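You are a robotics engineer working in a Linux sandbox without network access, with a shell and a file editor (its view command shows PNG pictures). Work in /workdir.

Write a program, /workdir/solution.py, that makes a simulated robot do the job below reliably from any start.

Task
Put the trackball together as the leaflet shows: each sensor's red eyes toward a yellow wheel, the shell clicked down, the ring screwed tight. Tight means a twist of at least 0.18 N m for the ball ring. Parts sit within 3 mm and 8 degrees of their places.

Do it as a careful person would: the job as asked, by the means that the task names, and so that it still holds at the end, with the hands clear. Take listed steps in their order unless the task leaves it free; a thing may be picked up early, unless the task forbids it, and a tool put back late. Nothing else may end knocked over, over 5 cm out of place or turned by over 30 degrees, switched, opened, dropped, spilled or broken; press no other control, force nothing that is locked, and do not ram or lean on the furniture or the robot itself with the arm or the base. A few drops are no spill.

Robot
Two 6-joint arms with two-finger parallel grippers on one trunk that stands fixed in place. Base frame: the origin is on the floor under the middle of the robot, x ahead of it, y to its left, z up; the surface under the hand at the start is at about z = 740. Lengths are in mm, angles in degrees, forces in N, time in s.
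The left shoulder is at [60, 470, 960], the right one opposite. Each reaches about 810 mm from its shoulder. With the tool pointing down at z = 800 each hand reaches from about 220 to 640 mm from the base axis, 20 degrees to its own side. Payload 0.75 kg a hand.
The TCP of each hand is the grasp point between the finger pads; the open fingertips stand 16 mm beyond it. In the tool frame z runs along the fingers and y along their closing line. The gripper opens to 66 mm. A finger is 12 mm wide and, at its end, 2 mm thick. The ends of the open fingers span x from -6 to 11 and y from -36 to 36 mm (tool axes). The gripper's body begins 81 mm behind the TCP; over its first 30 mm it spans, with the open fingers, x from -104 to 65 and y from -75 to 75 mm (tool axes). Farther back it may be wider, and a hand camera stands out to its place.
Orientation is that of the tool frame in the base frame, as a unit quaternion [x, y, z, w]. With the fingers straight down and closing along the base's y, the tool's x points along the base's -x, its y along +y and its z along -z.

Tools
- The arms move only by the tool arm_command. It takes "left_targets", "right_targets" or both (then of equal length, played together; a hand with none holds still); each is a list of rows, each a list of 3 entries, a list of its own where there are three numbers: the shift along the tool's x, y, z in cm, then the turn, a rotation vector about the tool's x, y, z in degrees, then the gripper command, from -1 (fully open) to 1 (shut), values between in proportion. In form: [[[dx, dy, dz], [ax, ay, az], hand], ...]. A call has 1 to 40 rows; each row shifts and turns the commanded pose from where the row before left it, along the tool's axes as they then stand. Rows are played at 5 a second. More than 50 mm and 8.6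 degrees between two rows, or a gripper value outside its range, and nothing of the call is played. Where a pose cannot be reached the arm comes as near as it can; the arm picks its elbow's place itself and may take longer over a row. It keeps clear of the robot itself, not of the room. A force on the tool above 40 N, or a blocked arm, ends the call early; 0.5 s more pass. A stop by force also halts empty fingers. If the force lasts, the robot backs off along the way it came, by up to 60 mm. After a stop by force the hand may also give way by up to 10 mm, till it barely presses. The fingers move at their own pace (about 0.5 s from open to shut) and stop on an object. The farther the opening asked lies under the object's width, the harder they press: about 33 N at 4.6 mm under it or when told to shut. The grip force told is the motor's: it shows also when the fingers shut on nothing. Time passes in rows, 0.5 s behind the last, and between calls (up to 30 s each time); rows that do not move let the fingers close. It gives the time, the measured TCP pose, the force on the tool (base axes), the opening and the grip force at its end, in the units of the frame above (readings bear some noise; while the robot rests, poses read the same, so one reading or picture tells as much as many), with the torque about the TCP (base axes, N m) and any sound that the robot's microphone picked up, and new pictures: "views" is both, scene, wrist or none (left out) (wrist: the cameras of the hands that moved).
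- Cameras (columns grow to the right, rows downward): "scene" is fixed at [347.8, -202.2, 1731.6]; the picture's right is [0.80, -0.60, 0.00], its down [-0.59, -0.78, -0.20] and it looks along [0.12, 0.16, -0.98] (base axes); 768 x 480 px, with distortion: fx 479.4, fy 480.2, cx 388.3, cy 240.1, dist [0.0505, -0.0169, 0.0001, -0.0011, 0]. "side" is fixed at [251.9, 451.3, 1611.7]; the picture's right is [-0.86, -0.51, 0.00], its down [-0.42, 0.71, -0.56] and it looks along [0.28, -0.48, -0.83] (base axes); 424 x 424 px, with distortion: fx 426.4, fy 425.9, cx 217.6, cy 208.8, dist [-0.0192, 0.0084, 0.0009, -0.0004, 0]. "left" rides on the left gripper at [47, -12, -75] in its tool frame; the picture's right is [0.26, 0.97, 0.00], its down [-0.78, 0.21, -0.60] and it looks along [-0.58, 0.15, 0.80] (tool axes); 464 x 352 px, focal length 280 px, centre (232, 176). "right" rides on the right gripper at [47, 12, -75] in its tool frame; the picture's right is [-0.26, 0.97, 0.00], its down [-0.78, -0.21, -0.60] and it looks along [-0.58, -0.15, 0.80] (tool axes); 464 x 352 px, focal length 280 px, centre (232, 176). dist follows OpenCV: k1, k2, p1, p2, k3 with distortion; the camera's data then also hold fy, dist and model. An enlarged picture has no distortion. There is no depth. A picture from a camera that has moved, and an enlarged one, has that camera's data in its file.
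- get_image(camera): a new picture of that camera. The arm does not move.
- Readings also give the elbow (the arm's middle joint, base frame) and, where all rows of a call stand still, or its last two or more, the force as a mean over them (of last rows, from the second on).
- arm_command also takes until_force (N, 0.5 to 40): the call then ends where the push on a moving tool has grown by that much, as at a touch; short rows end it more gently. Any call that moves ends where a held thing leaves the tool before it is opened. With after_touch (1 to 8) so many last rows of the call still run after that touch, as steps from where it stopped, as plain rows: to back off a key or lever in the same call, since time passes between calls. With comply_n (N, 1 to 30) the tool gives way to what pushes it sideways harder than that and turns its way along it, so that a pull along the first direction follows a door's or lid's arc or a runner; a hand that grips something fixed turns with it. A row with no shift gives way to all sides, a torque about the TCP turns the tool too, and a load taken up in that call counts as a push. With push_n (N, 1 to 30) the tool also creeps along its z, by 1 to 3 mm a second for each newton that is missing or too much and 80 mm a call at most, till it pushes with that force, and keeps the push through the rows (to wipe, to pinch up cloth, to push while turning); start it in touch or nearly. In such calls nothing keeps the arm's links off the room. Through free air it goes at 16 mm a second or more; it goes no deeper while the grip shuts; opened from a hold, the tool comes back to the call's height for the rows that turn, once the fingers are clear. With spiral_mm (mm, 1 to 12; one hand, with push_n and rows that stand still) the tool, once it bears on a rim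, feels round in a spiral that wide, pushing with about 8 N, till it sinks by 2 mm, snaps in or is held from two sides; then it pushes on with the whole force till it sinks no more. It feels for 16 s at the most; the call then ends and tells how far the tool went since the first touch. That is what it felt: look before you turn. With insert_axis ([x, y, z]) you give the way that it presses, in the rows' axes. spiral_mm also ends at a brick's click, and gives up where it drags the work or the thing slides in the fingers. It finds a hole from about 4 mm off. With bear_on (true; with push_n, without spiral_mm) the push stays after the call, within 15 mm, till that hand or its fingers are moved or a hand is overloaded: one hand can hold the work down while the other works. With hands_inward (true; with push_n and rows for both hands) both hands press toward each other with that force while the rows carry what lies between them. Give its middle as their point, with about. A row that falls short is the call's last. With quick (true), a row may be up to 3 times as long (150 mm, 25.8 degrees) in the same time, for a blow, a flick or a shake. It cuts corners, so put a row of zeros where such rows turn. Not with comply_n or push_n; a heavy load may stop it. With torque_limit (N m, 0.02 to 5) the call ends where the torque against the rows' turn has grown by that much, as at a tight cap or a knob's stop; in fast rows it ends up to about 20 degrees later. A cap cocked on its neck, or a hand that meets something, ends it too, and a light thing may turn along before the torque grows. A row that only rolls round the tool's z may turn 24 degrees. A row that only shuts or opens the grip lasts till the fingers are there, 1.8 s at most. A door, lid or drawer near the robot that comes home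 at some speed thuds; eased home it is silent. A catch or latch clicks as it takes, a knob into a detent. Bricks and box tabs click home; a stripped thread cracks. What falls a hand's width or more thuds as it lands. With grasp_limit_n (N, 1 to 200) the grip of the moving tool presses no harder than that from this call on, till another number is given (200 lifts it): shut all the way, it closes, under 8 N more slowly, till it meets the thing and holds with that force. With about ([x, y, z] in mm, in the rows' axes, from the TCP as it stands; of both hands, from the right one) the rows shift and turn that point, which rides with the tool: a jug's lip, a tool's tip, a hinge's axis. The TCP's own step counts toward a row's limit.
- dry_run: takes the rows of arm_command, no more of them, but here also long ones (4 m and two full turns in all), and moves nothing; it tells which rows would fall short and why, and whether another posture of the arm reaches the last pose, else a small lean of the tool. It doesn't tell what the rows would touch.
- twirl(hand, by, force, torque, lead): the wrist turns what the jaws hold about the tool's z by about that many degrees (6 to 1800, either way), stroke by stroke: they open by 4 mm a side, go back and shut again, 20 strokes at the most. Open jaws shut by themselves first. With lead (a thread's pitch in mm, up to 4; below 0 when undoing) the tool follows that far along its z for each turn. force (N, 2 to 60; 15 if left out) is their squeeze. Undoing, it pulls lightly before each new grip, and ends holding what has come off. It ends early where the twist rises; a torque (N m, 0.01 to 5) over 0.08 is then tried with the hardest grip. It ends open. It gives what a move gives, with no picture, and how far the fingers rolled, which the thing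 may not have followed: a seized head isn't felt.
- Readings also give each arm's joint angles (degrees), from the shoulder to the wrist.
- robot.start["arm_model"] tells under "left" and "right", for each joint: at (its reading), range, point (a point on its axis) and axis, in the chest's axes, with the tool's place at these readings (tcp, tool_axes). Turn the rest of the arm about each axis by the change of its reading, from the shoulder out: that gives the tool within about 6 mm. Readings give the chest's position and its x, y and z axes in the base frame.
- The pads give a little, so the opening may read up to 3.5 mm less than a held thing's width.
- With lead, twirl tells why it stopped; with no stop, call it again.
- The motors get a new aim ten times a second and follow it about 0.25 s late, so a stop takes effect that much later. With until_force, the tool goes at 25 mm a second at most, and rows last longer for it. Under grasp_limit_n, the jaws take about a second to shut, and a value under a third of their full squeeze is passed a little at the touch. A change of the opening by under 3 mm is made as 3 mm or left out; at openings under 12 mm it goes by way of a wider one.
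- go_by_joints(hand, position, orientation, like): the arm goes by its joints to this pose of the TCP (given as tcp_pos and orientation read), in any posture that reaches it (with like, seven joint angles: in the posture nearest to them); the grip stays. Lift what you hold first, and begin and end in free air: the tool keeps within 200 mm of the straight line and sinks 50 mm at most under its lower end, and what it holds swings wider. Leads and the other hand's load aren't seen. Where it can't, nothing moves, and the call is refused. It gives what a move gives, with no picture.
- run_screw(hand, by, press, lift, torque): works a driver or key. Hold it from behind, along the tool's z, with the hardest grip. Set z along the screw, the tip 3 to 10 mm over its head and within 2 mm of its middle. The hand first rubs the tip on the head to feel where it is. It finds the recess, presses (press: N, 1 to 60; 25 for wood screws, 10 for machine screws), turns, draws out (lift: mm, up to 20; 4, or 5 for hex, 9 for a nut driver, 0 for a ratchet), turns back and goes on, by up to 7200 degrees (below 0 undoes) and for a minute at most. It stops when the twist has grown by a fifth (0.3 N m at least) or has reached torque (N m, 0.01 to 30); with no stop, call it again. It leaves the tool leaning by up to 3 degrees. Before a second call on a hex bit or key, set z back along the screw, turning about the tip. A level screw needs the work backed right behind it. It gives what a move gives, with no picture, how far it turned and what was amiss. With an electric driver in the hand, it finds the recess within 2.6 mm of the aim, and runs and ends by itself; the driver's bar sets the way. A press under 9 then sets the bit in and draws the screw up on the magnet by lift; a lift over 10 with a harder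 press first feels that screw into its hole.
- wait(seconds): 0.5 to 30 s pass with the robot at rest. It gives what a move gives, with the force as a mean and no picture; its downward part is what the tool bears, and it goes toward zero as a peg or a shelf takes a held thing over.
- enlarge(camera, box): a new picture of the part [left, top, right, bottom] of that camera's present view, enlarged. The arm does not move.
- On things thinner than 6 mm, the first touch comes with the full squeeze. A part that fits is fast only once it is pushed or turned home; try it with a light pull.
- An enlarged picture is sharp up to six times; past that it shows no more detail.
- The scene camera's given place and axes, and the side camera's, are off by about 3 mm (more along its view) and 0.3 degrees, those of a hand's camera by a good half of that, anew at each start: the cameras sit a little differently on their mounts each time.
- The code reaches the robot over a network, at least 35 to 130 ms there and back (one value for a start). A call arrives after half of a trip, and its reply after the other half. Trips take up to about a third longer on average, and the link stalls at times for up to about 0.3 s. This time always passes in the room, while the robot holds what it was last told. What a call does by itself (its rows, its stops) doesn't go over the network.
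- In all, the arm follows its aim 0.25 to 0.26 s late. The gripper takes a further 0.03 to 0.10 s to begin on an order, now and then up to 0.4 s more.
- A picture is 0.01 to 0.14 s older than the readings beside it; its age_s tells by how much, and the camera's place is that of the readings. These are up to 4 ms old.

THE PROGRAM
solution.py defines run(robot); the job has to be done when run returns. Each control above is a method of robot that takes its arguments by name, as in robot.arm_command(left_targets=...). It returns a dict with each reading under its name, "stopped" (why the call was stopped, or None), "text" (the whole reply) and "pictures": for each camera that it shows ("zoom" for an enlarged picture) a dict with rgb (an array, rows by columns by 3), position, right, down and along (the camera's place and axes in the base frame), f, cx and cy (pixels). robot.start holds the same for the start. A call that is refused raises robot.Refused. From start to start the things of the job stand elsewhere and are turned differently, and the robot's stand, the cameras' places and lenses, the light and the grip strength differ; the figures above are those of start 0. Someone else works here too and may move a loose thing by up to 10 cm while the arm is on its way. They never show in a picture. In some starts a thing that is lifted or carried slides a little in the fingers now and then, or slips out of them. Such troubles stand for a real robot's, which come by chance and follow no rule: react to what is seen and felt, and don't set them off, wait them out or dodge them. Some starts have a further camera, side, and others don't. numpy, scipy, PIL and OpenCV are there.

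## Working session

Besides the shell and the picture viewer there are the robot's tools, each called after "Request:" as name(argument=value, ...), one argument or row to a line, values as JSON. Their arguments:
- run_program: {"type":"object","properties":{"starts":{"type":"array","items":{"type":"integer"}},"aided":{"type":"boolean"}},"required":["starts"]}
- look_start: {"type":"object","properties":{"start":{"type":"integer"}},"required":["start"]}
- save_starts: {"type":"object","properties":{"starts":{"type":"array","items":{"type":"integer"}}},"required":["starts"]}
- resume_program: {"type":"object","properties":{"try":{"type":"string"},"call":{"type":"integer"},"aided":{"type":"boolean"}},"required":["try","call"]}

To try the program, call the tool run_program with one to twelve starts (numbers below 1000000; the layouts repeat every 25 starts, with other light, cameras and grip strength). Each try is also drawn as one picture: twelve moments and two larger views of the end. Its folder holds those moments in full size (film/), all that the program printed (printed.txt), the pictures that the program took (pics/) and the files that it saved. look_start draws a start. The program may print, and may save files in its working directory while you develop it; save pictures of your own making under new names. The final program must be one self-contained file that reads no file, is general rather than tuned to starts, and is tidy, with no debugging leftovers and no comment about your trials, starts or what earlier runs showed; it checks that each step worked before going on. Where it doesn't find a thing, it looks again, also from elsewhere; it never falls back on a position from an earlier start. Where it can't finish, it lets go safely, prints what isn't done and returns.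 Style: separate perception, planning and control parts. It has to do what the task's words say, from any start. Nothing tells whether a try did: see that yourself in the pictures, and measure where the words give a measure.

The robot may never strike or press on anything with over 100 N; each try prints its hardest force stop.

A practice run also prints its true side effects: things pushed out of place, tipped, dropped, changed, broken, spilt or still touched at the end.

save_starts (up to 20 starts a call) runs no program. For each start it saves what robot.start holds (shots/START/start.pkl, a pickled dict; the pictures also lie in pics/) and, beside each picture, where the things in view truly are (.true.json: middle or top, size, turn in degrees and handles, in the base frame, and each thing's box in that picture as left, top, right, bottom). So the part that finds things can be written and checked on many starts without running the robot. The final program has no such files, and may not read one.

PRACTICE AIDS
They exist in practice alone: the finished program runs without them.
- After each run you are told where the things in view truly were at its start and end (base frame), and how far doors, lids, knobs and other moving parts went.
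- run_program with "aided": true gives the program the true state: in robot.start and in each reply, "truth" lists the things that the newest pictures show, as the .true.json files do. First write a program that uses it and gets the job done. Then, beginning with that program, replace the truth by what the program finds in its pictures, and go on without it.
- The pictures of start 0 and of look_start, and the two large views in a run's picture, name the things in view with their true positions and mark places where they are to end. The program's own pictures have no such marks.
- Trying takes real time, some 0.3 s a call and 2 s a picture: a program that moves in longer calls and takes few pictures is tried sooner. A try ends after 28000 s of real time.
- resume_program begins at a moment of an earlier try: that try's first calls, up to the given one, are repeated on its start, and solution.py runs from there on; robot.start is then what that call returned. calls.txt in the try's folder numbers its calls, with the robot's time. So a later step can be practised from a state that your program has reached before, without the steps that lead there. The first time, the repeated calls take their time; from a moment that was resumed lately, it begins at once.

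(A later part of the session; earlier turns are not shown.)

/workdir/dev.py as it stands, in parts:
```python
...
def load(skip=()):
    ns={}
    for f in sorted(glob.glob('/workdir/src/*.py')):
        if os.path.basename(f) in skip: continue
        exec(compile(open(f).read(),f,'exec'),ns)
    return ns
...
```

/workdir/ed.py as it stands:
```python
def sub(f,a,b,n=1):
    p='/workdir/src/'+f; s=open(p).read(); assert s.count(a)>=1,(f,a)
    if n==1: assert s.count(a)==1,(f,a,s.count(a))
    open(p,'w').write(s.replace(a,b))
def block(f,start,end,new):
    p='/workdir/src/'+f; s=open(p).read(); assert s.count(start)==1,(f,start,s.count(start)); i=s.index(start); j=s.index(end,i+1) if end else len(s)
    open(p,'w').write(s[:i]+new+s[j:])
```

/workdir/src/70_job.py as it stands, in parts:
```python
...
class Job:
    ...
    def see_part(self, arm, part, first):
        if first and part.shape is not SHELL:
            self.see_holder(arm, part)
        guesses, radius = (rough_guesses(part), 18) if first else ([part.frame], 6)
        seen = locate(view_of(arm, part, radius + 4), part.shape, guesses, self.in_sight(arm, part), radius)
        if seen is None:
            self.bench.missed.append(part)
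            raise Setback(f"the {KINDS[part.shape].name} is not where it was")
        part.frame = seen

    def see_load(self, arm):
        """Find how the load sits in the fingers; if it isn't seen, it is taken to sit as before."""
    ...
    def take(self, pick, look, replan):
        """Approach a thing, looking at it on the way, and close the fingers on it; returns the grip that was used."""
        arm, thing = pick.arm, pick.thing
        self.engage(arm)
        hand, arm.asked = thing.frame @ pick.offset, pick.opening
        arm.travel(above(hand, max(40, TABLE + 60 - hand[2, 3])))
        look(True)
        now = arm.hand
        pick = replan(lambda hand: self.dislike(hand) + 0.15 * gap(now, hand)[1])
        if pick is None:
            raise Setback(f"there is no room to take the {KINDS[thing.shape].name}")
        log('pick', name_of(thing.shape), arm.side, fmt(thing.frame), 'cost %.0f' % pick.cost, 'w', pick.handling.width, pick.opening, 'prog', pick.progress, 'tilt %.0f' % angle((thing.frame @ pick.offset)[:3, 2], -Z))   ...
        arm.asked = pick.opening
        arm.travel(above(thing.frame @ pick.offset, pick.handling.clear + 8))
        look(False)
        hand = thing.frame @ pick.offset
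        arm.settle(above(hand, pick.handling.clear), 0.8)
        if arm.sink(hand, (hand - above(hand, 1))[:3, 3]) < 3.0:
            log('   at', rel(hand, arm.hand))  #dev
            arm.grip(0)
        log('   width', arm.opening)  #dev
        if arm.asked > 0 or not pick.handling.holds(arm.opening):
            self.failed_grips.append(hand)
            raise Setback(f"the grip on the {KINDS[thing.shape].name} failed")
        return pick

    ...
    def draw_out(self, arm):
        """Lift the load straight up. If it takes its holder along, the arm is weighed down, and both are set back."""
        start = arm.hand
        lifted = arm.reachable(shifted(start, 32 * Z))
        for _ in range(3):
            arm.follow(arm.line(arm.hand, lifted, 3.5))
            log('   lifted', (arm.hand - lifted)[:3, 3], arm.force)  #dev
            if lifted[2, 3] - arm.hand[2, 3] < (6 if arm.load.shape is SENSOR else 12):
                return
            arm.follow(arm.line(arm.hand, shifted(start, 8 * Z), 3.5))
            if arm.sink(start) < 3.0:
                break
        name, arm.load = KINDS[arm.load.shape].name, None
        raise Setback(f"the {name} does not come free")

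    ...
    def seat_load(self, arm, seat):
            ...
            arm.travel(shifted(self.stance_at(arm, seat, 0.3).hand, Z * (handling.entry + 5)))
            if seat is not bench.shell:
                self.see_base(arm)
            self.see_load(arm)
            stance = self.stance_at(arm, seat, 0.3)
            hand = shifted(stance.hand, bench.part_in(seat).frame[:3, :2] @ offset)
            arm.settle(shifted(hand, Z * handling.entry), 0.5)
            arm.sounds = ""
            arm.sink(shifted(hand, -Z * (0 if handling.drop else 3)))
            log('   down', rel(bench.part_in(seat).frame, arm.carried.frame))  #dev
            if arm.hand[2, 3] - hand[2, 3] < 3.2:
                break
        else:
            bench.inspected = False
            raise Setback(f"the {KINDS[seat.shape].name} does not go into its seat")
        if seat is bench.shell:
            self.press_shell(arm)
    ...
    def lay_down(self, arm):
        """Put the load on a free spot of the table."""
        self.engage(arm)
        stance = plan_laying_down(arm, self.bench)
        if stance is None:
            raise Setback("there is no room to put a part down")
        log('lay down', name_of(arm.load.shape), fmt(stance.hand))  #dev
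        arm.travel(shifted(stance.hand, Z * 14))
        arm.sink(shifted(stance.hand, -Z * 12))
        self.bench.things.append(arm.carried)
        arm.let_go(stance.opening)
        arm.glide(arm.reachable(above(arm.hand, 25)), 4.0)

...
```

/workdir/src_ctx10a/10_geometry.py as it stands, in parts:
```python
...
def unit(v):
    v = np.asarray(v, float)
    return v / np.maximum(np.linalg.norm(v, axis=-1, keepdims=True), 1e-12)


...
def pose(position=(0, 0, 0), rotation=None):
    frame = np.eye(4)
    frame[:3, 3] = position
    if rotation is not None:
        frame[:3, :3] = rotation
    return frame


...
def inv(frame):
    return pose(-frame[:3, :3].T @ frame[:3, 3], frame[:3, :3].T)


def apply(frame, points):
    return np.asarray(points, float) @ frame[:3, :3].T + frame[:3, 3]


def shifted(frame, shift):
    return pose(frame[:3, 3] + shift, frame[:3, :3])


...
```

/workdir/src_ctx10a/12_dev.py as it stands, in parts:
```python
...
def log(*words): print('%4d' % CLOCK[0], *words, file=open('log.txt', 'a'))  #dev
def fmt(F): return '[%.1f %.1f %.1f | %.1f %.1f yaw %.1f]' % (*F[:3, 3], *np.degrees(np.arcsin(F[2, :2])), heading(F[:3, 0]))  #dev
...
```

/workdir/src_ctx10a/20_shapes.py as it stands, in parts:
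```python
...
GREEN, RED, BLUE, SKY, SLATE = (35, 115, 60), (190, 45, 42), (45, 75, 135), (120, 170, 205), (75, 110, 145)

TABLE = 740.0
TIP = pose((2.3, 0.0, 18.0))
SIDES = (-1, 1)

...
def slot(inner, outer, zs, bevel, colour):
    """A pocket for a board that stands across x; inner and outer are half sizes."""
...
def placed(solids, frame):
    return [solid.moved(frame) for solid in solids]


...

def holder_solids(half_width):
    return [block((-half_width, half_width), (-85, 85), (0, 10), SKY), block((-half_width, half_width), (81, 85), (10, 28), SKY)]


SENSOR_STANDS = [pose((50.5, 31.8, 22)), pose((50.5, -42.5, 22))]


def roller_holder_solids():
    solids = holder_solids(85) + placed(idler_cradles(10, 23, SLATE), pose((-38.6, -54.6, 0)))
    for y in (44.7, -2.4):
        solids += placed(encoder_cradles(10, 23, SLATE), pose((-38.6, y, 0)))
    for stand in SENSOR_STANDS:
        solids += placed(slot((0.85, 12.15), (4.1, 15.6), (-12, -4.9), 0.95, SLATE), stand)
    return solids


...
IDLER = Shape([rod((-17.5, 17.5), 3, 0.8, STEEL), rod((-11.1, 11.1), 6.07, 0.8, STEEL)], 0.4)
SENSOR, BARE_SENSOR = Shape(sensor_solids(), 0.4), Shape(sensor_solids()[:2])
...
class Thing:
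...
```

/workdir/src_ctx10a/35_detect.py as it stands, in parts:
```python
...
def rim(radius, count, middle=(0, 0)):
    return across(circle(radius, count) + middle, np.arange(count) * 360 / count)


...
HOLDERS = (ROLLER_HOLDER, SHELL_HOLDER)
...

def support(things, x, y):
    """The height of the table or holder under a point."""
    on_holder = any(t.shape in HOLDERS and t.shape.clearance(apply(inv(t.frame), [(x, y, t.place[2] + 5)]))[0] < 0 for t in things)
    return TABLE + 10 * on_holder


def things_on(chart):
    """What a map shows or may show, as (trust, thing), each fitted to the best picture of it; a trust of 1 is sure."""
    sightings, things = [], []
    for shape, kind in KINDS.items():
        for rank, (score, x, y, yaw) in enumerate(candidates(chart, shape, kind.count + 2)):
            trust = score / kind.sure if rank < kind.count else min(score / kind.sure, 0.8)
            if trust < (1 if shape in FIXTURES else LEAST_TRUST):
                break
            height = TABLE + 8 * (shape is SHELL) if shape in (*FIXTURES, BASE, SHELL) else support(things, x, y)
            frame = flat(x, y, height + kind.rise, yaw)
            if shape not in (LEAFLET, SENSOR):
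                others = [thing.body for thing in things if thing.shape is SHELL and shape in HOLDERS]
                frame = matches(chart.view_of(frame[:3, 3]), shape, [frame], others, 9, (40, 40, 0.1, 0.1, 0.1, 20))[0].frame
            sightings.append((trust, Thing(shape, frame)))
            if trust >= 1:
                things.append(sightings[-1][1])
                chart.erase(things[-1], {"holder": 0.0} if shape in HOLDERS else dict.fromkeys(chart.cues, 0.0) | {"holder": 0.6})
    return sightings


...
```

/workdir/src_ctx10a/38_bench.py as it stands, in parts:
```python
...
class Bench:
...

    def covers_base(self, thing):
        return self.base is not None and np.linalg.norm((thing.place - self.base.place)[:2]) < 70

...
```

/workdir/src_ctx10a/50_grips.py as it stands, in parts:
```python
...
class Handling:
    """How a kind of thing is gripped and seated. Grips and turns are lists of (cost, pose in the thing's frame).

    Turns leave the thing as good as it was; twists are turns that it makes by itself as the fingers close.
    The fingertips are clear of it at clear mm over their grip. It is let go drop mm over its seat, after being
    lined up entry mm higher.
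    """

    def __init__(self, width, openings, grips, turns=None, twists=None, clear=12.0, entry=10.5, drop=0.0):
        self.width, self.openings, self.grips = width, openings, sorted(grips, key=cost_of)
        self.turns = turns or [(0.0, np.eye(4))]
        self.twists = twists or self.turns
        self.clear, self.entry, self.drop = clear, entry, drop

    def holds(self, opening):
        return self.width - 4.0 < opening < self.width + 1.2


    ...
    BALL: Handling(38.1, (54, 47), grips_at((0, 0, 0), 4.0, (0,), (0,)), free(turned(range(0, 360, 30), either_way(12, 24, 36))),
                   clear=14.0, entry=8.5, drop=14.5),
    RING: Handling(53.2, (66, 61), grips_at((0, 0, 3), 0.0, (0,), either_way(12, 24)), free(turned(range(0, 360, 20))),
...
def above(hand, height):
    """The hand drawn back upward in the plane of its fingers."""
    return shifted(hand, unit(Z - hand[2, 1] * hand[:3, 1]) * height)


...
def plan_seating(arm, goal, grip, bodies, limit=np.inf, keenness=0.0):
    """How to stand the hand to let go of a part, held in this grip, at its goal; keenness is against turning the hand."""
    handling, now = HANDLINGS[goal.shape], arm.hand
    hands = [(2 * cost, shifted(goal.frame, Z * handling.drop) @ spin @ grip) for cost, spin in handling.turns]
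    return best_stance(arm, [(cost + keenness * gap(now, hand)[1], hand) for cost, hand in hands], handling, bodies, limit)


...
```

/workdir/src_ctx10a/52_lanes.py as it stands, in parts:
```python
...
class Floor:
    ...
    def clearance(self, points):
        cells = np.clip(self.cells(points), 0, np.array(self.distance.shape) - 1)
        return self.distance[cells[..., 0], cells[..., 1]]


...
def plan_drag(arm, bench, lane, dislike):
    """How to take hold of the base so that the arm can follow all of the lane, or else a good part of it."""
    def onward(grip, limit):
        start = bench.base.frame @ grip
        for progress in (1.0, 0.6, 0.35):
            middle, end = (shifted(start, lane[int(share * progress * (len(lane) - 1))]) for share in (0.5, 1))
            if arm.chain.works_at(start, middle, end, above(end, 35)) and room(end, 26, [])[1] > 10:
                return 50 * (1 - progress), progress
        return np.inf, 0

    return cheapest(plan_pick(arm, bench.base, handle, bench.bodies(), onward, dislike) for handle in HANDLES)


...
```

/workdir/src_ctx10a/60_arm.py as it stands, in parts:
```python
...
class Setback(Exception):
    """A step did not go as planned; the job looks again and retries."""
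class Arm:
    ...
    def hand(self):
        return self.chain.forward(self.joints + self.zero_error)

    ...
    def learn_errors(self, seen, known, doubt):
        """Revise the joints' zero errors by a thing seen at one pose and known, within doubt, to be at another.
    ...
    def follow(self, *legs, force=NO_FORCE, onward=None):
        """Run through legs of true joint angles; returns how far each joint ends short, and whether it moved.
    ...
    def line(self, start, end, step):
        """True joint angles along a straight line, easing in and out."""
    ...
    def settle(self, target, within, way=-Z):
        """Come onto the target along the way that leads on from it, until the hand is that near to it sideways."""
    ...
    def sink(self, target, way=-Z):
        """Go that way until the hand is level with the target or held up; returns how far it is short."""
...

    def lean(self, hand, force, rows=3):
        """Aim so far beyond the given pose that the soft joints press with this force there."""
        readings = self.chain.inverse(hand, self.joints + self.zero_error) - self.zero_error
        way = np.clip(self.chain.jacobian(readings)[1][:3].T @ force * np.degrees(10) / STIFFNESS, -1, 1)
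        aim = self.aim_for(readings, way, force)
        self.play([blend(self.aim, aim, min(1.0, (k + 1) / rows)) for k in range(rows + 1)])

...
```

```bash
cd /workdir && export OMP_NUM_THREADS=1 OPENBLAS_NUM_THREADS=1 && python - <<'EOF'
from ed import *
block('35_detect.py','def support(things, x, y):','def things_on','''def support(things, points, margin=0.0):
    """The height of the table or holder under each point; a holder counts from that margin within its rim."""
    heights = np.full(len(points), TABLE)
    for holder in [thing for thing in things if thing.shape in HOLDERS]:
        within = apply(inv(holder.frame), points) * [1, 1, 0] + Z * PLATE / 2
        heights[holder.shape.clearance(within) < -margin] = TABLE + PLATE
    return heights


''')
sub('35_detect.py','support(things, x, y)','support(things, [(x, y, TABLE)])[0]')
sub('20_shapes.py','''def holder_solids(half_width):
    return [block((-half_width, half_width), (-85, 85), (0, 10), SKY), block((-half_width, half_width), (81, 85), (10, 28), SKY)]


SENSOR_STANDS = [pose((50.5, 31.8, 22)), pose((50.5, -42.5, 22))]
''','''def holder_solids(half_width):
    xs = (-half_width, half_width)
    return [block(xs, (-85, 85), (0, PLATE), SKY), block(xs, (81, 85), (PLATE, 28), SKY)]
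''')
sub('20_shapes.py','''    for stand in SENSOR_STANDS:
        solids += placed(slot((0.85, 12.15), (4.1, 15.6), (-12, -4.9), 0.95, SLATE), stand)''','''    for y in (31.8, -42.5):
        solids += placed(slot((0.85, 12.15), (4.1, 15.6), (-12, -4.9), 0.95, SLATE), pose((50.5, y, 22)))''')
sub('20_shapes.py','TABLE = 740.0\n','TABLE = 740.0\nPLATE = 10.0\n')
sub('38_bench.py','''    def covers_base(self, thing):''','''    def sunk(self, shape, frame):
        """How far a part with this pose would reach into the table or a holder's plate."""
        corners = apply(frame, shape.corners)
        floor = np.minimum(support(self.things, corners, 3.0), support(self.things, [frame[:3, 3]], 3.0))
        return max(0.0, (floor - corners[:, 2]).max())

    def covers_base(self, thing):''')
sub('70_job.py','''        part.frame = seen

''','''        part.frame = self.rested(arm, part.shape, seen)

    def rested(self, arm, shape, seen):
        """Mend a pose that lies too low, by the arm's errors and by the distance, which is hard to judge on bare steel."""
        if self.bench.sunk(shape, seen) > 1.0:
            known = shifted(seen, Z * self.bench.sunk(shape, seen))
            seen = arm.learn_errors(seen, known, (99, 99, 4.0 if shape is IDLER else 1.5, 99, 99, 99))
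            sight = (seen - arm.hand @ arm.mount)[:3, 3]
            log('   rested', self.bench.sunk(shape, seen), fmt(known))  #dev
            seen = shifted(seen, sight * self.bench.sunk(shape, seen) / sight[2])
        return seen

''')
sub('70_job.py','''        self.bench.things.append(arm.carried)
''','''        laid = arm.carried
        self.bench.things.append(Thing(laid.shape, shifted(laid.frame, Z * self.bench.sunk(*laid.body))))
''')
sub('70_job.py','''        if pick is None:
            raise Setback(f"there is no room to take''','''        if pick is None:
            self.failed_grips.append(hand)
            raise Setback(f"there is no room to take''')
sub('70_job.py','''        arm.settle(above(hand, pick.handling.clear), 0.8)
        if arm.sink(hand, (hand - above(hand, 1))[:3, 3]) < 3.0:
''','''        if arm.enclose(hand, pick.handling.clear, 1.0 if thing.shape is SENSOR else 3.5):
''')
sub('60_arm.py','''    def lean(self, hand, force, rows=3):''','''    def enclose(self, hand, clear, play):
        """Bring the open fingers down to a grip from that high, and within that play of its middle; returns whether they got there."""
        way = (hand - above(hand, 1))[:3, 3]
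        for height in (clear, 1.5):
            self.settle(above(hand, height), 0.8, way)
            if self.sink(hand, way) > 3.0:
                return False
            if abs((inv(hand) @ self.hand)[1, 3]) < play:
                break
        return True

    def lean(self, hand, force, rows=3):''')
block('70_job.py','''        for _ in range(3):
            arm.follow(arm.line(arm.hand, lifted''','''            arm.follow(arm.line(arm.hand, shifted(start, 8''','''        for attempt in range(3):
            arm.follow(arm.line(arm.hand, lifted, 3.5))
            log('   lifted', (arm.hand - lifted)[:3, 3], arm.force)  #dev
            burden = lifted[2, 3] - arm.hand[2, 3] - arm.force[2]
            if burden < (10 if arm.load.shape is SENSOR else 17) + 0.5 * attempt:
                return
''')
sub('50_grips.py','''It is let go drop mm over its seat, after being
    lined up entry mm higher.''','''It is let go at one of the drops, in mm over its
    seat, after being lined up entry mm higher.''')
sub('50_grips.py','entry=10.5, drop=0.0):','entry=10.5, drops=(0.0,)):')
sub('50_grips.py','self.clear, self.entry, self.drop = clear, entry, drop','self.clear, self.entry, self.drops = clear, entry, drops')
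sub('50_grips.py','drop=14.5)','drops=(14.5, 17.5, 20.5))')
sub('50_grips.py','''    hands = [(2 * cost, shifted(goal.frame, Z * handling.drop) @ spin @ grip) for cost, spin in handling.turns]
''','''    hands = [(2 * cost + 15 * rank, shifted(goal.frame, Z * drop) @ spin @ grip)
             for cost, spin in handling.turns for rank, drop in enumerate(handling.drops)]
''')
sub('70_job.py','(0 if handling.drop else 3)','(0 if any(handling.drops) else 3)')
sub('52_lanes.py','''                return 50 * (1 - progress), progress''','''                return 50 * (1 - progress) + 25 * (1 - (start[:3, 1] @ unit(lane[-1])) ** 2), progress''')
sub('52_lanes.py','''    """How to take hold of the base so that the arm can follow all of the lane, or else a good part of it."""''','''    """How to take hold of the base, best with one finger behind the handle, so that the arm can follow all or much of the lane."""''')
EOF
python build.py; cat tp.py | head -50; grep -n SENSOR_STANDS *.py | grep -v "^solution" | head
```

```text
2179 lines dev
from lab import *
BY={v[0]:k for k,v in KINDS.items()}
FOUND=pickle.load(open('found.pkl','rb'))
class Rb: pass
for s in map(int,sys.argv[1:]) if len(sys.argv)>1 else range(25):
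    r=Rb(); r.start=pickle.load(open(f'shots/{s}/start.pkl','rb')); arms=[Arm(r,'left'),Arm(r,'right')]
    b=Bench(); b.renew([Thing(BY[n],f) for n,f in FOUND[s]]); t0=time.time()
    lane=plan_lane(b); cl=Floor([t.body for t in b.things]).clearance(apply(b.base.frame,BASE_RIM)+np.r_[[0*X],lane][:,None]).min(1)
    p=cheapest([plan_drag(a,b,lane,lambda h:0) for a in arms])
    o='%d lane %.0f/%.0f blk%d drag %s'%(s,cl[0],cl[1:].min(),len(in_the_way(b,lane)),p and '%s%.0f h%d p%.1f t%.0f %.1fs'%(p.arm.side[0],p.cost,HANDLES.index(p.handling),p.progress,angle(p.grip[:3,2],-Z),time.time()-t0))
    b.base.frame=shifted(b.base.frame,lane[-1]); worst=0
    for seat in b.seats:
        t1=time.time()
        p=cheapest([plan_fetch(a,t,b,seat,lambda h:0) for a in arms for t in b.loose(seat.shape)]); worst=max(worst,time.time()-t1)
        o+=' | '+KINDS[seat.shape][0][:3]+' '+('NONE' if not p else '%s%.0f%s%s'%(p.arm.side[0],p.cost,'' if p.progress else '*','w%d'%p.handling.width if p.handling not in HANDLINGS.values() else ''))
        if p: b.things.remove(p.thing)
        seat.filled=True
    print(o,'%.1fs'%worst,flush=True)
tj2.py:14:    if min(gap(H@s,s6)[0] for s in SENSOR_STANDS)>15: continue
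ts3.py:8:    st=min((H@s for s in SENSOR_STANDS),key=lambda s:gap(s,fit)[0])
```

```bash
cd /workdir && export OMP_NUM_THREADS=1 OPENBLAS_NUM_THREADS=1 && sed -i 's/b.renew(\[Thing(BY\[n\],f) for n,f in FOUND\[s\]\])/b.renew([(2,Thing(BY[n],f)) for n,f in FOUND[s]],[])/' tp.py && cat lab.py | head -20 && time python tp.py
```

```text
from dev import *
import time
SHAPES={'trackball base':BASE,'encoder roller':ENCODER,'sensor board':SENSOR,'idler roller':IDLER,'trackball shell':SHELL,'ball ring':RING,'tracker ball':BALL,'shell holder':SHELL_HOLDER,'roller holder':ROLLER_HOLDER}
DROP={'trackball base':12,'trackball shell':16,'ball ring':5,'shell holder':14,'roller holder':14}
def truth_things(reply):
    out=[]
    for t in reply['truth'] if isinstance(reply['truth'],list) else reply['truth']['things']:
        if t['name'] in SHAPES or t['name']=='tracker ball':
            c=np.array(t['centre'],float); c[2]-=DROP.get(t['name'],0)
            out.append(Thing(SHAPES.get(t['name']),flat(*c,t['yaw'])))
    return out
N=[0]
def note(tag,view,items=(),others=(),k=1.5):
    N[0]+=1
    cv2.imwrite('dbg_%02d_%s.jpg'%(N[0],tag),draw(view,items,others,k=k,gain=1.3))
    pickle.dump((view.picture,view.frame,[f for s,f in items]),open('dbg_%02d_%s.pkl'%(N[0],tag),'wb'))
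def fmt(F): return '[%.1f %.1f %.1f | %.1f %.1f yaw %.1f]'%(*F[:3,3],*np.degrees(np.arcsin(F[2,:2])),heading(F[:3,0]))
def rel(A,B):
    D=inv(A)@B; return '(%.2f %.2f %.2f | %.1f %.1f %.1f)'%(*D[:3,3],*turn_of(D[:3,:3]))
class Proxy:
0 lane 31/34 blk0 drag l16 h3 p1.0 t0 2.7s | enc l2 | enc l50 | idl l0 | sen l4 | sen l4 | she r0 | bal r0 | rin r0 2.2s
1 lane 19/15 blk0 drag l18 h1 p1.0 t10 1.0s | enc l0 | enc l66 | idl l142*w35 | sen l4 | sen l0 | she r0 | bal r0 | rin r0 3.4s
2 lane 23/24 blk0 drag l24 h1 p1.0 t10 1.7s | enc l0 | enc l2 | idl l0 | sen l4 | sen l0 | she r0 | bal r0 | rin r0 0.1s
3 lane 22/25 blk0 drag l34 h1 p1.0 t18 1.0s | enc l0 | enc l53 | idl l23 | sen l4 | sen l4 | she r0 | bal r0 | rin r0 2.0s
4 lane 42/30 blk0 drag r32 h1 p1.0 t18 1.4s | enc l2 | enc l5 | idl l15 | sen l4 | sen l11 | she r0 | bal r0 | rin r0 0.2s
5 lane 32/23 blk0 drag r26 h1 p1.0 t18 1.3s | enc l0 | enc l2 | idl l80*w35 | sen l4 | sen l10 | she r0 | bal r4 | rin r0 1.5s
6 lane 31/31 blk0 drag r30 h0 p1.0 t24 3.0s | enc l0 | enc l2 | idl l24 | sen l4 | sen l4 | she r0 | bal r0 | rin r0 0.6s
7 lane 42/16 blk0 drag r78 h0 p0.6 t36 0.8s | enc l0 | enc l71 | idl l0 | sen l4 | sen l15 | she r0 | bal r0 | rin r0 1.9s
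8 lane 27/14 blk0 drag r21 h0 p1.0 t10 1.5s | enc l0 | enc l0 | idl l66 | sen l4 | sen l6 | she r0 | bal r0 | rin r0 1.1s
9 lane 0/0 blk0 drag l51 h1 p1.0 t24 0.9s | enc l20 | enc l92 | idl l0 | sen l4 | sen l4 | she r10 | bal r0 | rin r0 3.9s
10 lane 17/17 blk0 drag l94 h3 p0.6 t18 0.4s | enc l2 | enc l109 | idl l0 | sen l4 | sen l4 | she r0 | bal r0 | rin r0 2.0s
11 lane 2/7 blk0 drag l28 h1 p1.0 t10 1.2s | enc l13 | enc l112*w20 | idl l0 | sen l4 | sen l0 | she r0 | bal r0 | rin r2 2.0s
12 lane 14/16 blk0 drag l34 h1 p1.0 t18 1.2s | enc l2 | enc l14 | idl l2 | sen l4 | sen l3 | she r0 | bal r0 | rin r0 0.2s
13 lane 28/16 blk0 drag r69 h1 p0.6 t30 1.1s | enc l0 | enc l53 | idl l0 | sen l4 | sen l14 | she r0 | bal r0 | rin r0 1.6s
14 lane 50/35 blk0 drag l35 h1 p1.0 t18 1.2s | enc l1 | enc l5 | idl l9 | sen l4 | sen l3 | she r0 | bal r0 | rin r0 0.2s
15 lane 19/19 blk0 drag l25 h0 p1.0 t24 2.1s | enc l2 | enc l2 | idl l31 | sen l4 | sen l9 | she r0 | bal r3 | rin r0 1.1s
16 lane 24/16 blk0 drag l30 h2 p1.0 t18 0.8s | enc l2 | enc l2 | idl l0 | sen l4 | sen l0 | she r0 | bal r0 | rin r0 0.1s
17 lane 14/14 blk0 drag l50 h0 p1.0 t36 1.2s | enc l2 | enc l85*w52 | idl l56 | sen l4 | sen l0 | she r0 | bal r0 | rin r0 2.3s
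18 lane 31/32 blk0 drag l35 h1 p1.0 t18 0.6s | enc l2 | enc l103*w20 | idl l0 | sen l4 | sen l0 | she r0 | bal r0 | rin r0 0.8s
19 lane 19/9 blk0 drag r81 h1 p0.6 t30 0.6s | enc l2 | enc l9 | idl l43 | sen l7 | sen l22 | she r0 | bal r0 | rin r4 0.4s
20 lane 11/15 blk0 drag l10 h1 p1.0 t0 1.6s | enc l2 | enc l2 | idl l26 | sen l4 | sen l9 | she r0 | bal r0 | rin r6 1.0s
21 lane 17/26 blk0 drag l14 h1 p1.0 t10 2.5s | enc l0 | enc l0 | idl l15 | sen l4 | sen l4 | she r0 | bal r0 | rin r0 0.4s
22 lane 14/10 blk0 drag l41 h1 p1.0 t18 1.9s | enc l0 | enc l57 | idl l0 | sen l4 | sen l0 | she r0 | bal r0 | rin r0 3.0s
23 lane 27/20 blk0 drag l24 h0 p1.0 t0 1.9s | enc l0 | enc l0 | idl l5 | sen l4 | sen l0 | she r0 | bal r0 | rin r6 0.3s
24 lane 32/27 blk0 drag l59 h1 p0.6 t18 1.1s | enc l17 | enc l22 | idl l0 | sen l4 | sen l4 | she r0 | bal r0 | rin r0 1.0s
real	1m45.658s
user	1m45.291s
sys	0m0.104s
```

Request:
run_program(
  starts=[126,121,123,124,125,129,130,132,134,135,136,143],
)

```text
start 126: the program ran to its end; ended at 772 s after 477 calls; force stops 0; side effects: none; picture: runs/047_start126/film.png
truly, at the start (base frame, mm): trackball base middle [494.0, 50.0, 752.0], turned -100.0 degrees; encoder roller middle [515.0, 258.0, 763.0], turned -90.0 degrees; sensor board middle [502.0, 168.0, 762.0], turned -90.0 degrees; encoder roller middle [373.0, 187.0, 748.0], turned 88.0 degrees; sensor board middle [428.0, 168.0, 762.0], turned -90.0 degrees; idler roller middle [375.0, 277.0, 746.0], turned 96.0 degrees; tracker ball middle [534.0, -254.0, 769.0], turned -131.0 degrees; trackball shell middle [403.0, -99.0, 765.0], turned -80.0 degrees; ball ring middle [384.0, -208.0, 755.0], turned 18.0 degrees; shell holder middle [458.0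, -160.0, 754.0], turned -80.0 degrees; roller holder middle [470.0, 220.0, 754.0], turned -90.0 degrees
truly, at the end (base frame, mm): trackball base middle [281.0, 38.0, 752.0], turned -96.0 degrees; encoder roller middle [317.0, 47.0, 760.0], turned -96.0 degrees; sensor board middle [320.0, 77.0, 760.0], turned -96.0 degrees; encoder roller middle [279.0, 16.0, 760.0], turned -6.0 degrees; sensor board middle [249.0, 19.0, 760.0], turned -6.0 degrees; idler roller middle [280.0, 54.0, 760.0], turned 39.0 degrees; tracker ball middle [294.0, 37.0, 771.0], turned -138.0 degrees; trackball shell middle [281.0, 38.0, 764.0], turned -96.0 degrees; ball ring middle [294.0, 37.0, 780.0], turned -155.0 degrees; shell holder middle [458.0, -160.0, 754.0], turned -80.0 degrees; roller holder middle [470.0, 220.0, 754.0], turned -90.0 degrees
The trackball is assembled.

start 121: the program ran to its end; ended at 700 s after 454 calls; force stops 0; side effects: none; picture: runs/047_start121/film.png
truly, at the start (base frame, mm): trackball base middle [450.0, 36.0, 752.0], turned 56.0 degrees; encoder roller middle [565.0, 258.0, 763.0], turned -90.0 degrees; sensor board middle [552.0, 168.0, 762.0], turned -90.0 degrees; encoder roller middle [518.0, 258.0, 763.0], turned -90.0 degrees; sensor board middle [478.0, 168.0, 762.0], turned -90.0 degrees; idler roller middle [425.0, 165.0, 751.0], turned 168.0 degrees; tracker ball middle [561.0, -309.0, 769.0], turned -169.0 degrees; trackball shell middle [525.0, -160.0, 766.0], turned -89.0 degrees; ball ring middle [476.0, -310.0, 755.0], turned 42.0 degrees; shell holder middle [533.0, -205.0, 754.0], turned -89.0 degrees; roller holder middle [520.0, 220.0, 754.0], turned -90.0 degrees
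truly, at the end (base frame, mm): trackball base middle [303.0, 22.0, 752.0], turned 50.0 degrees; encoder roller middle [267.0, 34.0, 760.0], turned 50.0 degrees; sensor board middle [340.0, 19.0, 760.0], turned 140.0 degrees; encoder roller middle [317.0, 39.0, 760.0], turned 140.0 degrees; sensor board middle [249.0, 11.0, 760.0], turned 50.0 degrees; idler roller middle [296.0, 8.0, 760.0], turned -175.0 degrees; tracker ball middle [293.0, 30.0, 771.0], turned 179.0 degrees; trackball shell middle [303.0, 22.0, 764.0], turned 50.0 degrees; ball ring middle [293.0, 30.0, 780.0], turned -137.0 degrees
Setback: the base is not where it was.
Setback: the ring is not where it was.
The trackball is assembled.

start 123: the program ran to its end; ended at 701 s after 453 calls; force stops 0; side effects: none; picture: runs/047_start123/film.png
truly, at the start (base frame, mm): trackball base middle [455.0, 22.0, 752.0], turned -87.0 degrees; encoder roller middle [492.0, 254.0, 763.0], turned -92.0 degrees; sensor board middle [476.0, 164.0, 762.0], turned -92.0 degrees; encoder roller middle [445.0, 256.0, 763.0], turned -92.0 degrees; sensor board middle [402.0, 167.0, 762.0], turned -92.0 degrees; idler roller middle [416.0, 114.0, 746.0], turned 13.0 degrees; tracker ball middle [530.0, -250.0, 773.0], turned -82.0 degrees; trackball shell middle [402.0, -120.0, 764.0], turned -96.0 degrees; ball ring middle [400.0, -251.0, 753.0], turned -114.0 degrees; shell holder middle [485.0, -184.0, 754.0], turned -82.0 degrees; roller holder middle [446.0, 218.0, 754.0], turned -92.0 degrees
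truly, at the end (base frame, mm): trackball base middle [272.0, 27.0, 752.0], turned -82.0 degrees; encoder roller middle [305.0, 44.0, 760.0], turned -82.0 degrees; sensor board middle [301.0, 74.0, 760.0], turned -82.0 degrees; encoder roller middle [275.0, 5.0, 760.0], turned 8.0 degrees; sensor board middle [245.0, 1.0, 760.0], turned 8.0 degrees; idler roller middle [267.0, 42.0, 760.0], turned 53.0 degrees; tracker ball middle [285.0, 29.0, 771.0], turned -75.0 degrees; trackball shell middle [273.0, 27.0, 764.0], turned -82.0 degrees; ball ring middle [285.0, 29.0, 780.0], turned 52.0 degrees; roller holder middle [444.0, 218.0, 754.0], turned -91.0 degrees; shell holder middle [485.0, -184.0, 754.0], turned -82.0 degrees
The trackball is assembled.

start 124: the program ran to its end; ended at 769 s after 481 calls; force stops 0; side effects: none; picture: runs/047_start124/film.png
truly, at the start (base frame, mm): trackball base middle [530.0, 15.0, 752.0], turned -85.0 degrees; encoder roller middle [539.0, 216.0, 758.0], turned -40.0 degrees; sensor board middle [545.0, 148.0, 762.0], turned -97.0 degrees; encoder roller middle [442.0, 308.0, 748.0], turned 38.0 degrees; sensor board middle [472.0, 158.0, 762.0], turned -97.0 degrees; idler roller middle [555.0, 283.0, 756.0], turned -23.0 degrees; tracker ball middle [545.0, -274.0, 773.0], turned -93.0 degrees; trackball shell middle [474.0, -133.0, 766.0], turned 79.0 degrees; ball ring middle [440.0, -275.0, 755.0], turned 170.0 degrees; shell holder middle [513.0, -201.0, 754.0], turned -93.0 degrees; roller holder middle [520.0, 204.0, 754.0], turned -97.0 degrees
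truly, at the end (base frame, mm): trackball base middle [278.0, 29.0, 752.0], turned -84.0 degrees; encoder roller middle [311.0, 46.0, 760.0], turned -84.0 degrees; sensor board middle [250.0, 4.0, 760.0], turned 6.0 degrees; encoder roller middle [279.0, 7.0, 760.0], turned 6.0 degrees; sensor board middle [308.0, 75.0, 760.0], turned -84.0 degrees; idler roller middle [273.0, 45.0, 760.0], turned 51.0 degrees; tracker ball middle [290.0, 30.0, 771.0], turned -89.0 degrees; trackball shell middle [278.0, 29.0, 764.0], turned -84.0 degrees; ball ring middle [290.0, 30.0, 780.0], turned 7.0 degrees
Setback: the idler roller is not where it was.
The trackball is assembled.

start 125: the program ran to its end; ended at 804 s after 473 calls; force stops 0; side effects: none; picture: runs/047_start125/film.png
truly, at the start (base frame, mm): trackball base middle [450.0, 11.0, 752.0], turned 162.0 degrees; encoder roller middle [482.0, 123.0, 748.0], turned 6.0 degrees; sensor board middle [552.0, 168.0, 762.0], turned -90.0 degrees; encoder roller middle [488.0, 211.0, 758.0], turned -23.0 degrees; sensor board middle [478.0, 168.0, 762.0], turned -90.0 degrees; idler roller middle [505.0, 353.0, 746.0], turned -20.0 degrees; tracker ball middle [557.0, -292.0, 773.0], turned -93.0 degrees; trackball shell middle [521.0, -173.0, 766.0], turned -93.0 degrees; ball ring middle [490.0, -312.0, 755.0], turned 76.0 degrees; shell holder middle [525.0, -218.0, 754.0], turned -93.0 degrees; roller holder middle [520.0, 220.0, 754.0], turned -90.0 degrees
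truly, at the end (base frame, mm): trackball base middle [295.0, 50.0, 752.0], turned 168.0 degrees; encoder roller middle [274.0, 55.0, 760.0], turned -102.0 degrees; sensor board middle [281.0, 84.0, 760.0], turned -102.0 degrees; encoder roller middle [301.0, 13.0, 760.0], turned 168.0 degrees; sensor board middle [330.0, 7.0, 760.0], turned 168.0 degrees; idler roller middle [312.0, 49.0, 760.0], turned -57.0 degrees; tracker ball middle [293.0, 38.0, 771.0], turned -108.0 degrees; trackball shell middle [295.0, 50.0, 764.0], turned 168.0 degrees; ball ring middle [293.0, 38.0, 780.0], turned -101.0 degrees
Setback: the grip on the encoder roller failed.
The trackball is assembled.

start 129: the program ran to its end; ended at 736 s after 461 calls; force stops 0; side effects: none; picture: runs/047_start129/film.png
truly, at the start (base frame, mm): trackball base middle [496.0, -31.0, 752.0], turned -99.0 degrees; encoder roller middle [550.0, 197.0, 758.0], turned 80.0 degrees; sensor board middle [552.0, 118.0, 762.0], turned -90.0 degrees; encoder roller middle [425.0, 209.0, 752.0], turned 134.0 degrees; sensor board middle [478.0, 118.0, 762.0], turned -90.0 degrees; idler roller middle [466.0, 170.0, 756.0], turned -27.0 degrees; tracker ball middle [478.0, -303.0, 769.0], turned 11.0 degrees; trackball shell middle [512.0, -209.0, 766.0], turned -83.0 degrees; ball ring middle [497.0, -370.0, 754.0], turned -161.0 degrees; shell holder middle [524.0, -253.0, 754.0], turned -83.0 degrees; roller holder middle [520.0, 170.0, 754.0], turned -90.0 degrees
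truly, at the end (base frame, mm): trackball base middle [283.0, 32.0, 752.0], turned -102.0 degrees; encoder roller middle [320.0, 37.0, 760.0], turned -102.0 degrees; sensor board middle [249.0, 16.0, 760.0], turned -12.0 degrees; encoder roller middle [278.0, 10.0, 760.0], turned -12.0 degrees; sensor board middle [326.0, 67.0, 760.0], turned -102.0 degrees; idler roller middle [284.0, 48.0, 760.0], turned 33.0 degrees; tracker ball middle [295.0, 29.0, 771.0], turned -2.0 degrees; trackball shell middle [283.0, 32.0, 764.0], turned -101.0 degrees; ball ring middle [295.0, 29.0, 780.0], turned 11.0 degrees
The trackball is assembled.

start 130: the program ran to its end; ended at 817 s after 510 calls; force stops 0; side effects: none; picture: runs/047_start130/film.png
truly, at the start (base frame, mm): trackball base middle [486.0, 16.0, 752.0], turned 9.0 degrees; encoder roller middle [434.0, 276.0, 752.0], turned -159.0 degrees; sensor board middle [574.0, 159.0, 762.0], turned -84.0 degrees; encoder roller middle [383.0, 174.0, 748.0], turned -38.0 degrees; sensor board middle [500.0, 151.0, 762.0], turned -84.0 degrees; idler roller middle [525.0, 234.0, 756.0], turned 18.0 degrees; tracker ball middle [574.0, -210.0, 769.0], turned 10.0 degrees; trackball shell middle [435.0, -166.0, 766.0], turned 91.0 degrees; ball ring middle [459.0, -274.0, 755.0], turned -155.0 degrees; shell holder middle [531.0, -197.0, 754.0], turned -83.0 degrees; roller holder middle [537.0, 208.0, 754.0], turned -84.0 degrees
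truly, at the end (base frame, mm): trackball base middle [303.0, 20.0, 752.0], turned 8.0 degrees; encoder roller middle [325.0, 22.0, 760.0], turned 98.0 degrees; sensor board middle [329.0, -7.0, 760.0], turned 98.0 degrees; encoder roller middle [285.0, 53.0, 760.0], turned 8.0 degrees; sensor board middle [256.0, 48.0, 760.0], turned 8.0 degrees; idler roller middle [288.0, 15.0, 760.0], turned -37.0 degrees; tracker ball middle [301.0, 33.0, 771.0], turned 12.0 degrees; trackball shell middle [303.0, 20.0, 764.0], turned 8.0 degrees; ball ring middle [301.0, 33.0, 780.0], turned 32.0 degrees
Setback: the idler roller is not where it was.
Setback: the grip on the idler roller failed.
The trackball is assembled.

start 132: the program ran to its end; ended at 908 s after 553 calls; force stops 0; side effects: none; picture: runs/047_start132/film.png
truly, at the start (base frame, mm): trackball base middle [551.0, -22.0, 752.0], turned -98.0 degrees; encoder roller middle [582.0, 232.0, 758.0], turned 88.0 degrees; sensor board middle [552.0, 118.0, 762.0], turned -90.0 degrees; encoder roller middle [518.0, 208.0, 763.0], turned -90.0 degrees; sensor board middle [478.0, 118.0, 762.0], turned -90.0 degrees; idler roller middle [440.0, 75.0, 751.0], turned 65.0 degrees; tracker ball middle [567.0, -313.0, 773.0], turned -77.0 degrees; trackball shell middle [478.0, -202.0, 766.0], turned 152.0 degrees; ball ring middle [445.0, -354.0, 753.0], turned -5.0 degrees; shell holder middle [516.0, -251.0, 754.0], turned -77.0 degrees; roller holder middle [520.0, 170.0, 754.0], turned -90.0 degrees
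truly, at the end (base frame, mm): trackball base middle [291.0, 34.0, 752.0], turned -81.0 degrees; encoder roller middle [294.0, 12.0, 760.0], turned 9.0 degrees; sensor board middle [264.0, 7.0, 760.0], turned 9.0 degrees; encoder roller middle [323.0, 52.0, 760.0], turned -81.0 degrees; sensor board middle [318.0, 82.0, 760.0], turned -81.0 degrees; idler roller middle [285.0, 49.0, 760.0], turned 54.0 degrees; tracker ball middle [303.0, 36.0, 771.0], turned -69.0 degrees; trackball shell middle [291.0, 34.0, 764.0], turned -81.0 degrees; ball ring middle [303.0, 36.0, 780.0], turned 174.0 degrees
Setback: the right arm was stopped in row 7 (right hand): the held thing left the tool; the commanded pose is now the measured one.
Setback: the right arm was stopped in row 6 (right hand): the held thing left the tool; the commanded pose is now the measured one.
Setback: the grip on the encoder roller failed.
The trackball is assembled.

start 134: the program ran to its end; ended at 799 s after 478 calls; force stops 0; side effects: none; picture: runs/047_start134/film.png
truly, at the start (base frame, mm): trackball base middle [554.0, 23.0, 752.0], turned -102.0 degrees; encoder roller middle [515.0, 314.0, 752.0], turned 142.0 degrees; sensor board middle [552.0, 170.0, 762.0], turned -86.0 degrees; encoder roller middle [479.0, 240.0, 758.0], turned 117.0 degrees; sensor board middle [479.0, 165.0, 762.0], turned -86.0 degrees; idler roller middle [479.0, 80.0, 746.0], turned -174.0 degrees; tracker ball middle [559.0, -302.0, 769.0], turned 87.0 degrees; trackball shell middle [543.0, -152.0, 766.0], turned -96.0 degrees; ball ring middle [495.0, -261.0, 755.0], turned 84.0 degrees; roller holder middle [517.0, 220.0, 754.0], turned -86.0 degrees; shell holder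 middle [544.0, -198.0, 754.0], turned -96.0 degrees
truly, at the end (base frame, mm): trackball base middle [281.0, 35.0, 752.0], turned -99.0 degrees; encoder roller middle [317.0, 42.0, 760.0], turned -99.0 degrees; sensor board middle [247.0, 18.0, 760.0], turned -9.0 degrees; encoder roller middle [277.0, 13.0, 760.0], turned -9.0 degrees; sensor board middle [322.0, 72.0, 760.0], turned -99.0 degrees; idler roller middle [280.0, 51.0, 760.0], turned -144.0 degrees; tracker ball middle [293.0, 33.0, 771.0], turned 84.0 degrees; trackball shell middle [281.0, 35.0, 764.0], turned -99.0 degrees; ball ring middle [293.0, 33.0, 780.0], turned -107.0 degrees
The trackball is assembled.

start 135: the program ran to its end; ended at 877 s after 520 calls; force stops 0; side effects: none; picture: runs/047_start135/film.png
truly, at the start (base frame, mm): trackball base middle [578.0, 31.0, 752.0], turned -35.0 degrees; encoder roller middle [564.0, 258.0, 758.0], turned 23.0 degrees; sensor board middle [552.0, 167.0, 762.0], turned -90.0 degrees; encoder roller middle [535.0, 338.0, 748.0], turned -164.0 degrees; sensor board middle [478.0, 167.0, 762.0], turned -90.0 degrees; idler roller middle [492.0, 207.0, 756.0], turned -161.0 degrees; tracker ball middle [568.0, -304.0, 772.0], turned 141.0 degrees; trackball shell middle [514.0, -171.0, 766.0], turned -96.0 degrees; ball ring middle [446.0, -317.0, 755.0], turned -155.0 degrees; roller holder middle [520.0, 220.0, 754.0], turned -90.0 degrees; shell holder middle [516.0, -217.0, 754.0], turned -96.0 degrees
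truly, at the end (base frame, mm): trackball base middle [292.0, 17.0, 752.0], turned -34.0 degrees; encoder roller middle [311.0, 4.0, 760.0], turned 56.0 degrees; sensor board middle [293.0, -21.0, 760.0], turned 56.0 degrees; encoder roller middle [302.0, 53.0, 760.0], turned -34.0 degrees; sensor board middle [276.0, 69.0, 760.0], turned -34.0 degrees; idler roller middle [277.0, 23.0, 760.0], turned 101.0 degrees; tracker ball middle [299.0, 27.0, 771.0], turned 135.0 degrees; trackball shell middle [292.0, 17.0, 764.0], turned -34.0 degrees; ball ring middle [299.0, 27.0, 780.0], turned 25.0 degrees
Setback: the base is not where it was.
Setback: the grip on the encoder roller failed.
The trackball is assembled.

start 136: the program ran to its end; ended at 736 s after 475 calls; force stops 0; side effects: none; picture: runs/047_start136/film.png
truly, at the start (base frame, mm): trackball base middle [508.0, 27.0, 752.0], turned -106.0 degrees; encoder roller middle [548.0, 133.0, 748.0], turned 179.0 degrees; sensor board middle [502.0, 171.0, 762.0], turned -87.0 degrees; encoder roller middle [368.0, 129.0, 748.0], turned -58.0 degrees; sensor board middle [428.0, 167.0, 762.0], turned -87.0 degrees; idler roller middle [494.0, 108.0, 746.0], turned 59.0 degrees; tracker ball middle [507.0, -214.0, 769.0], turned -37.0 degrees; trackball shell middle [455.0, -131.0, 766.0], turned 4.0 degrees; ball ring middle [378.0, -276.0, 753.0], turned -33.0 degrees; roller holder middle [467.0, 221.0, 754.0], turned -87.0 degrees; shell holder middle [470.0, -200.0, 754.0], turned -90.0 degrees
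truly, at the end (base frame, mm): trackball base middle [279.0, 29.0, 752.0], turned -108.0 degrees; encoder roller middle [272.0, 8.0, 760.0], turned -18.0 degrees; sensor board middle [325.0, 59.0, 760.0], turned -108.0 degrees; encoder roller middle [316.0, 31.0, 760.0], turned -108.0 degrees; sensor board middle [243.0, 17.0, 760.0], turned -18.0 degrees; idler roller middle [281.0, 45.0, 760.0], turned 27.0 degrees; tracker ball middle [291.0, 25.0, 771.0], turned -17.0 degrees; trackball shell middle [279.0, 29.0, 764.0], turned -108.0 degrees; ball ring middle [291.0, 25.0, 780.0], turned 148.0 degrees; roller holder middle [466.0, 222.0, 754.0], turned -87.0 degrees; shell holder middle [470.0, -200.0, 754.0], turned -90.0 degrees
The trackball is assembled.

start 143: the program ran to its end; ended at 759 s after 464 calls; force stops 0; side effects: none; picture: runs/047_start143/film.png
truly, at the start (base frame, mm): trackball base middle [534.0, 30.0, 752.0], turned -91.0 degrees; encoder roller middle [427.0, 199.0, 758.0], turned -175.0 degrees; sensor board middle [537.0, 168.0, 762.0], turned -83.0 degrees; encoder roller middle [607.0, 140.0, 748.0], turned 102.0 degrees; sensor board middle [463.0, 159.0, 762.0], turned -83.0 degrees; idler roller middle [440.0, 247.0, 763.0], turned -83.0 degrees; tracker ball middle [531.0, -259.0, 769.0], turned -101.0 degrees; trackball shell middle [477.0, -141.0, 766.0], turned 65.0 degrees; ball ring middle [455.0, -286.0, 755.0], turned 72.0 degrees; shell holder middle [518.0, -189.0, 754.0], turned -77.0 degrees; roller holder middle [498.0, 216.0, 754.0], turned -83.0 degrees
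truly, at the end (base frame, mm): trackball base middle [291.0, 27.0, 752.0], turned -90.0 degrees; encoder roller middle [325.0, 40.0, 760.0], turned -90.0 degrees; sensor board middle [325.0, 70.0, 760.0], turned -90.0 degrees; encoder roller middle [290.0, 5.0, 760.0], turned 0.0 degrees; sensor board middle [260.0, 5.0, 760.0], turned 0.0 degrees; idler roller middle [287.0, 42.0, 760.0], turned -135.0 degrees; tracker ball middle [303.0, 27.0, 771.0], turned -106.0 degrees; trackball shell middle [291.0, 27.0, 764.0], turned -90.0 degrees; ball ring middle [303.0, 27.0, 780.0], turned -107.0 degrees; roller holder middle [498.0, 216.0, 754.0], turned -83.0 degrees
Setback: the base is not where it was.
The trackball is assembled.
```

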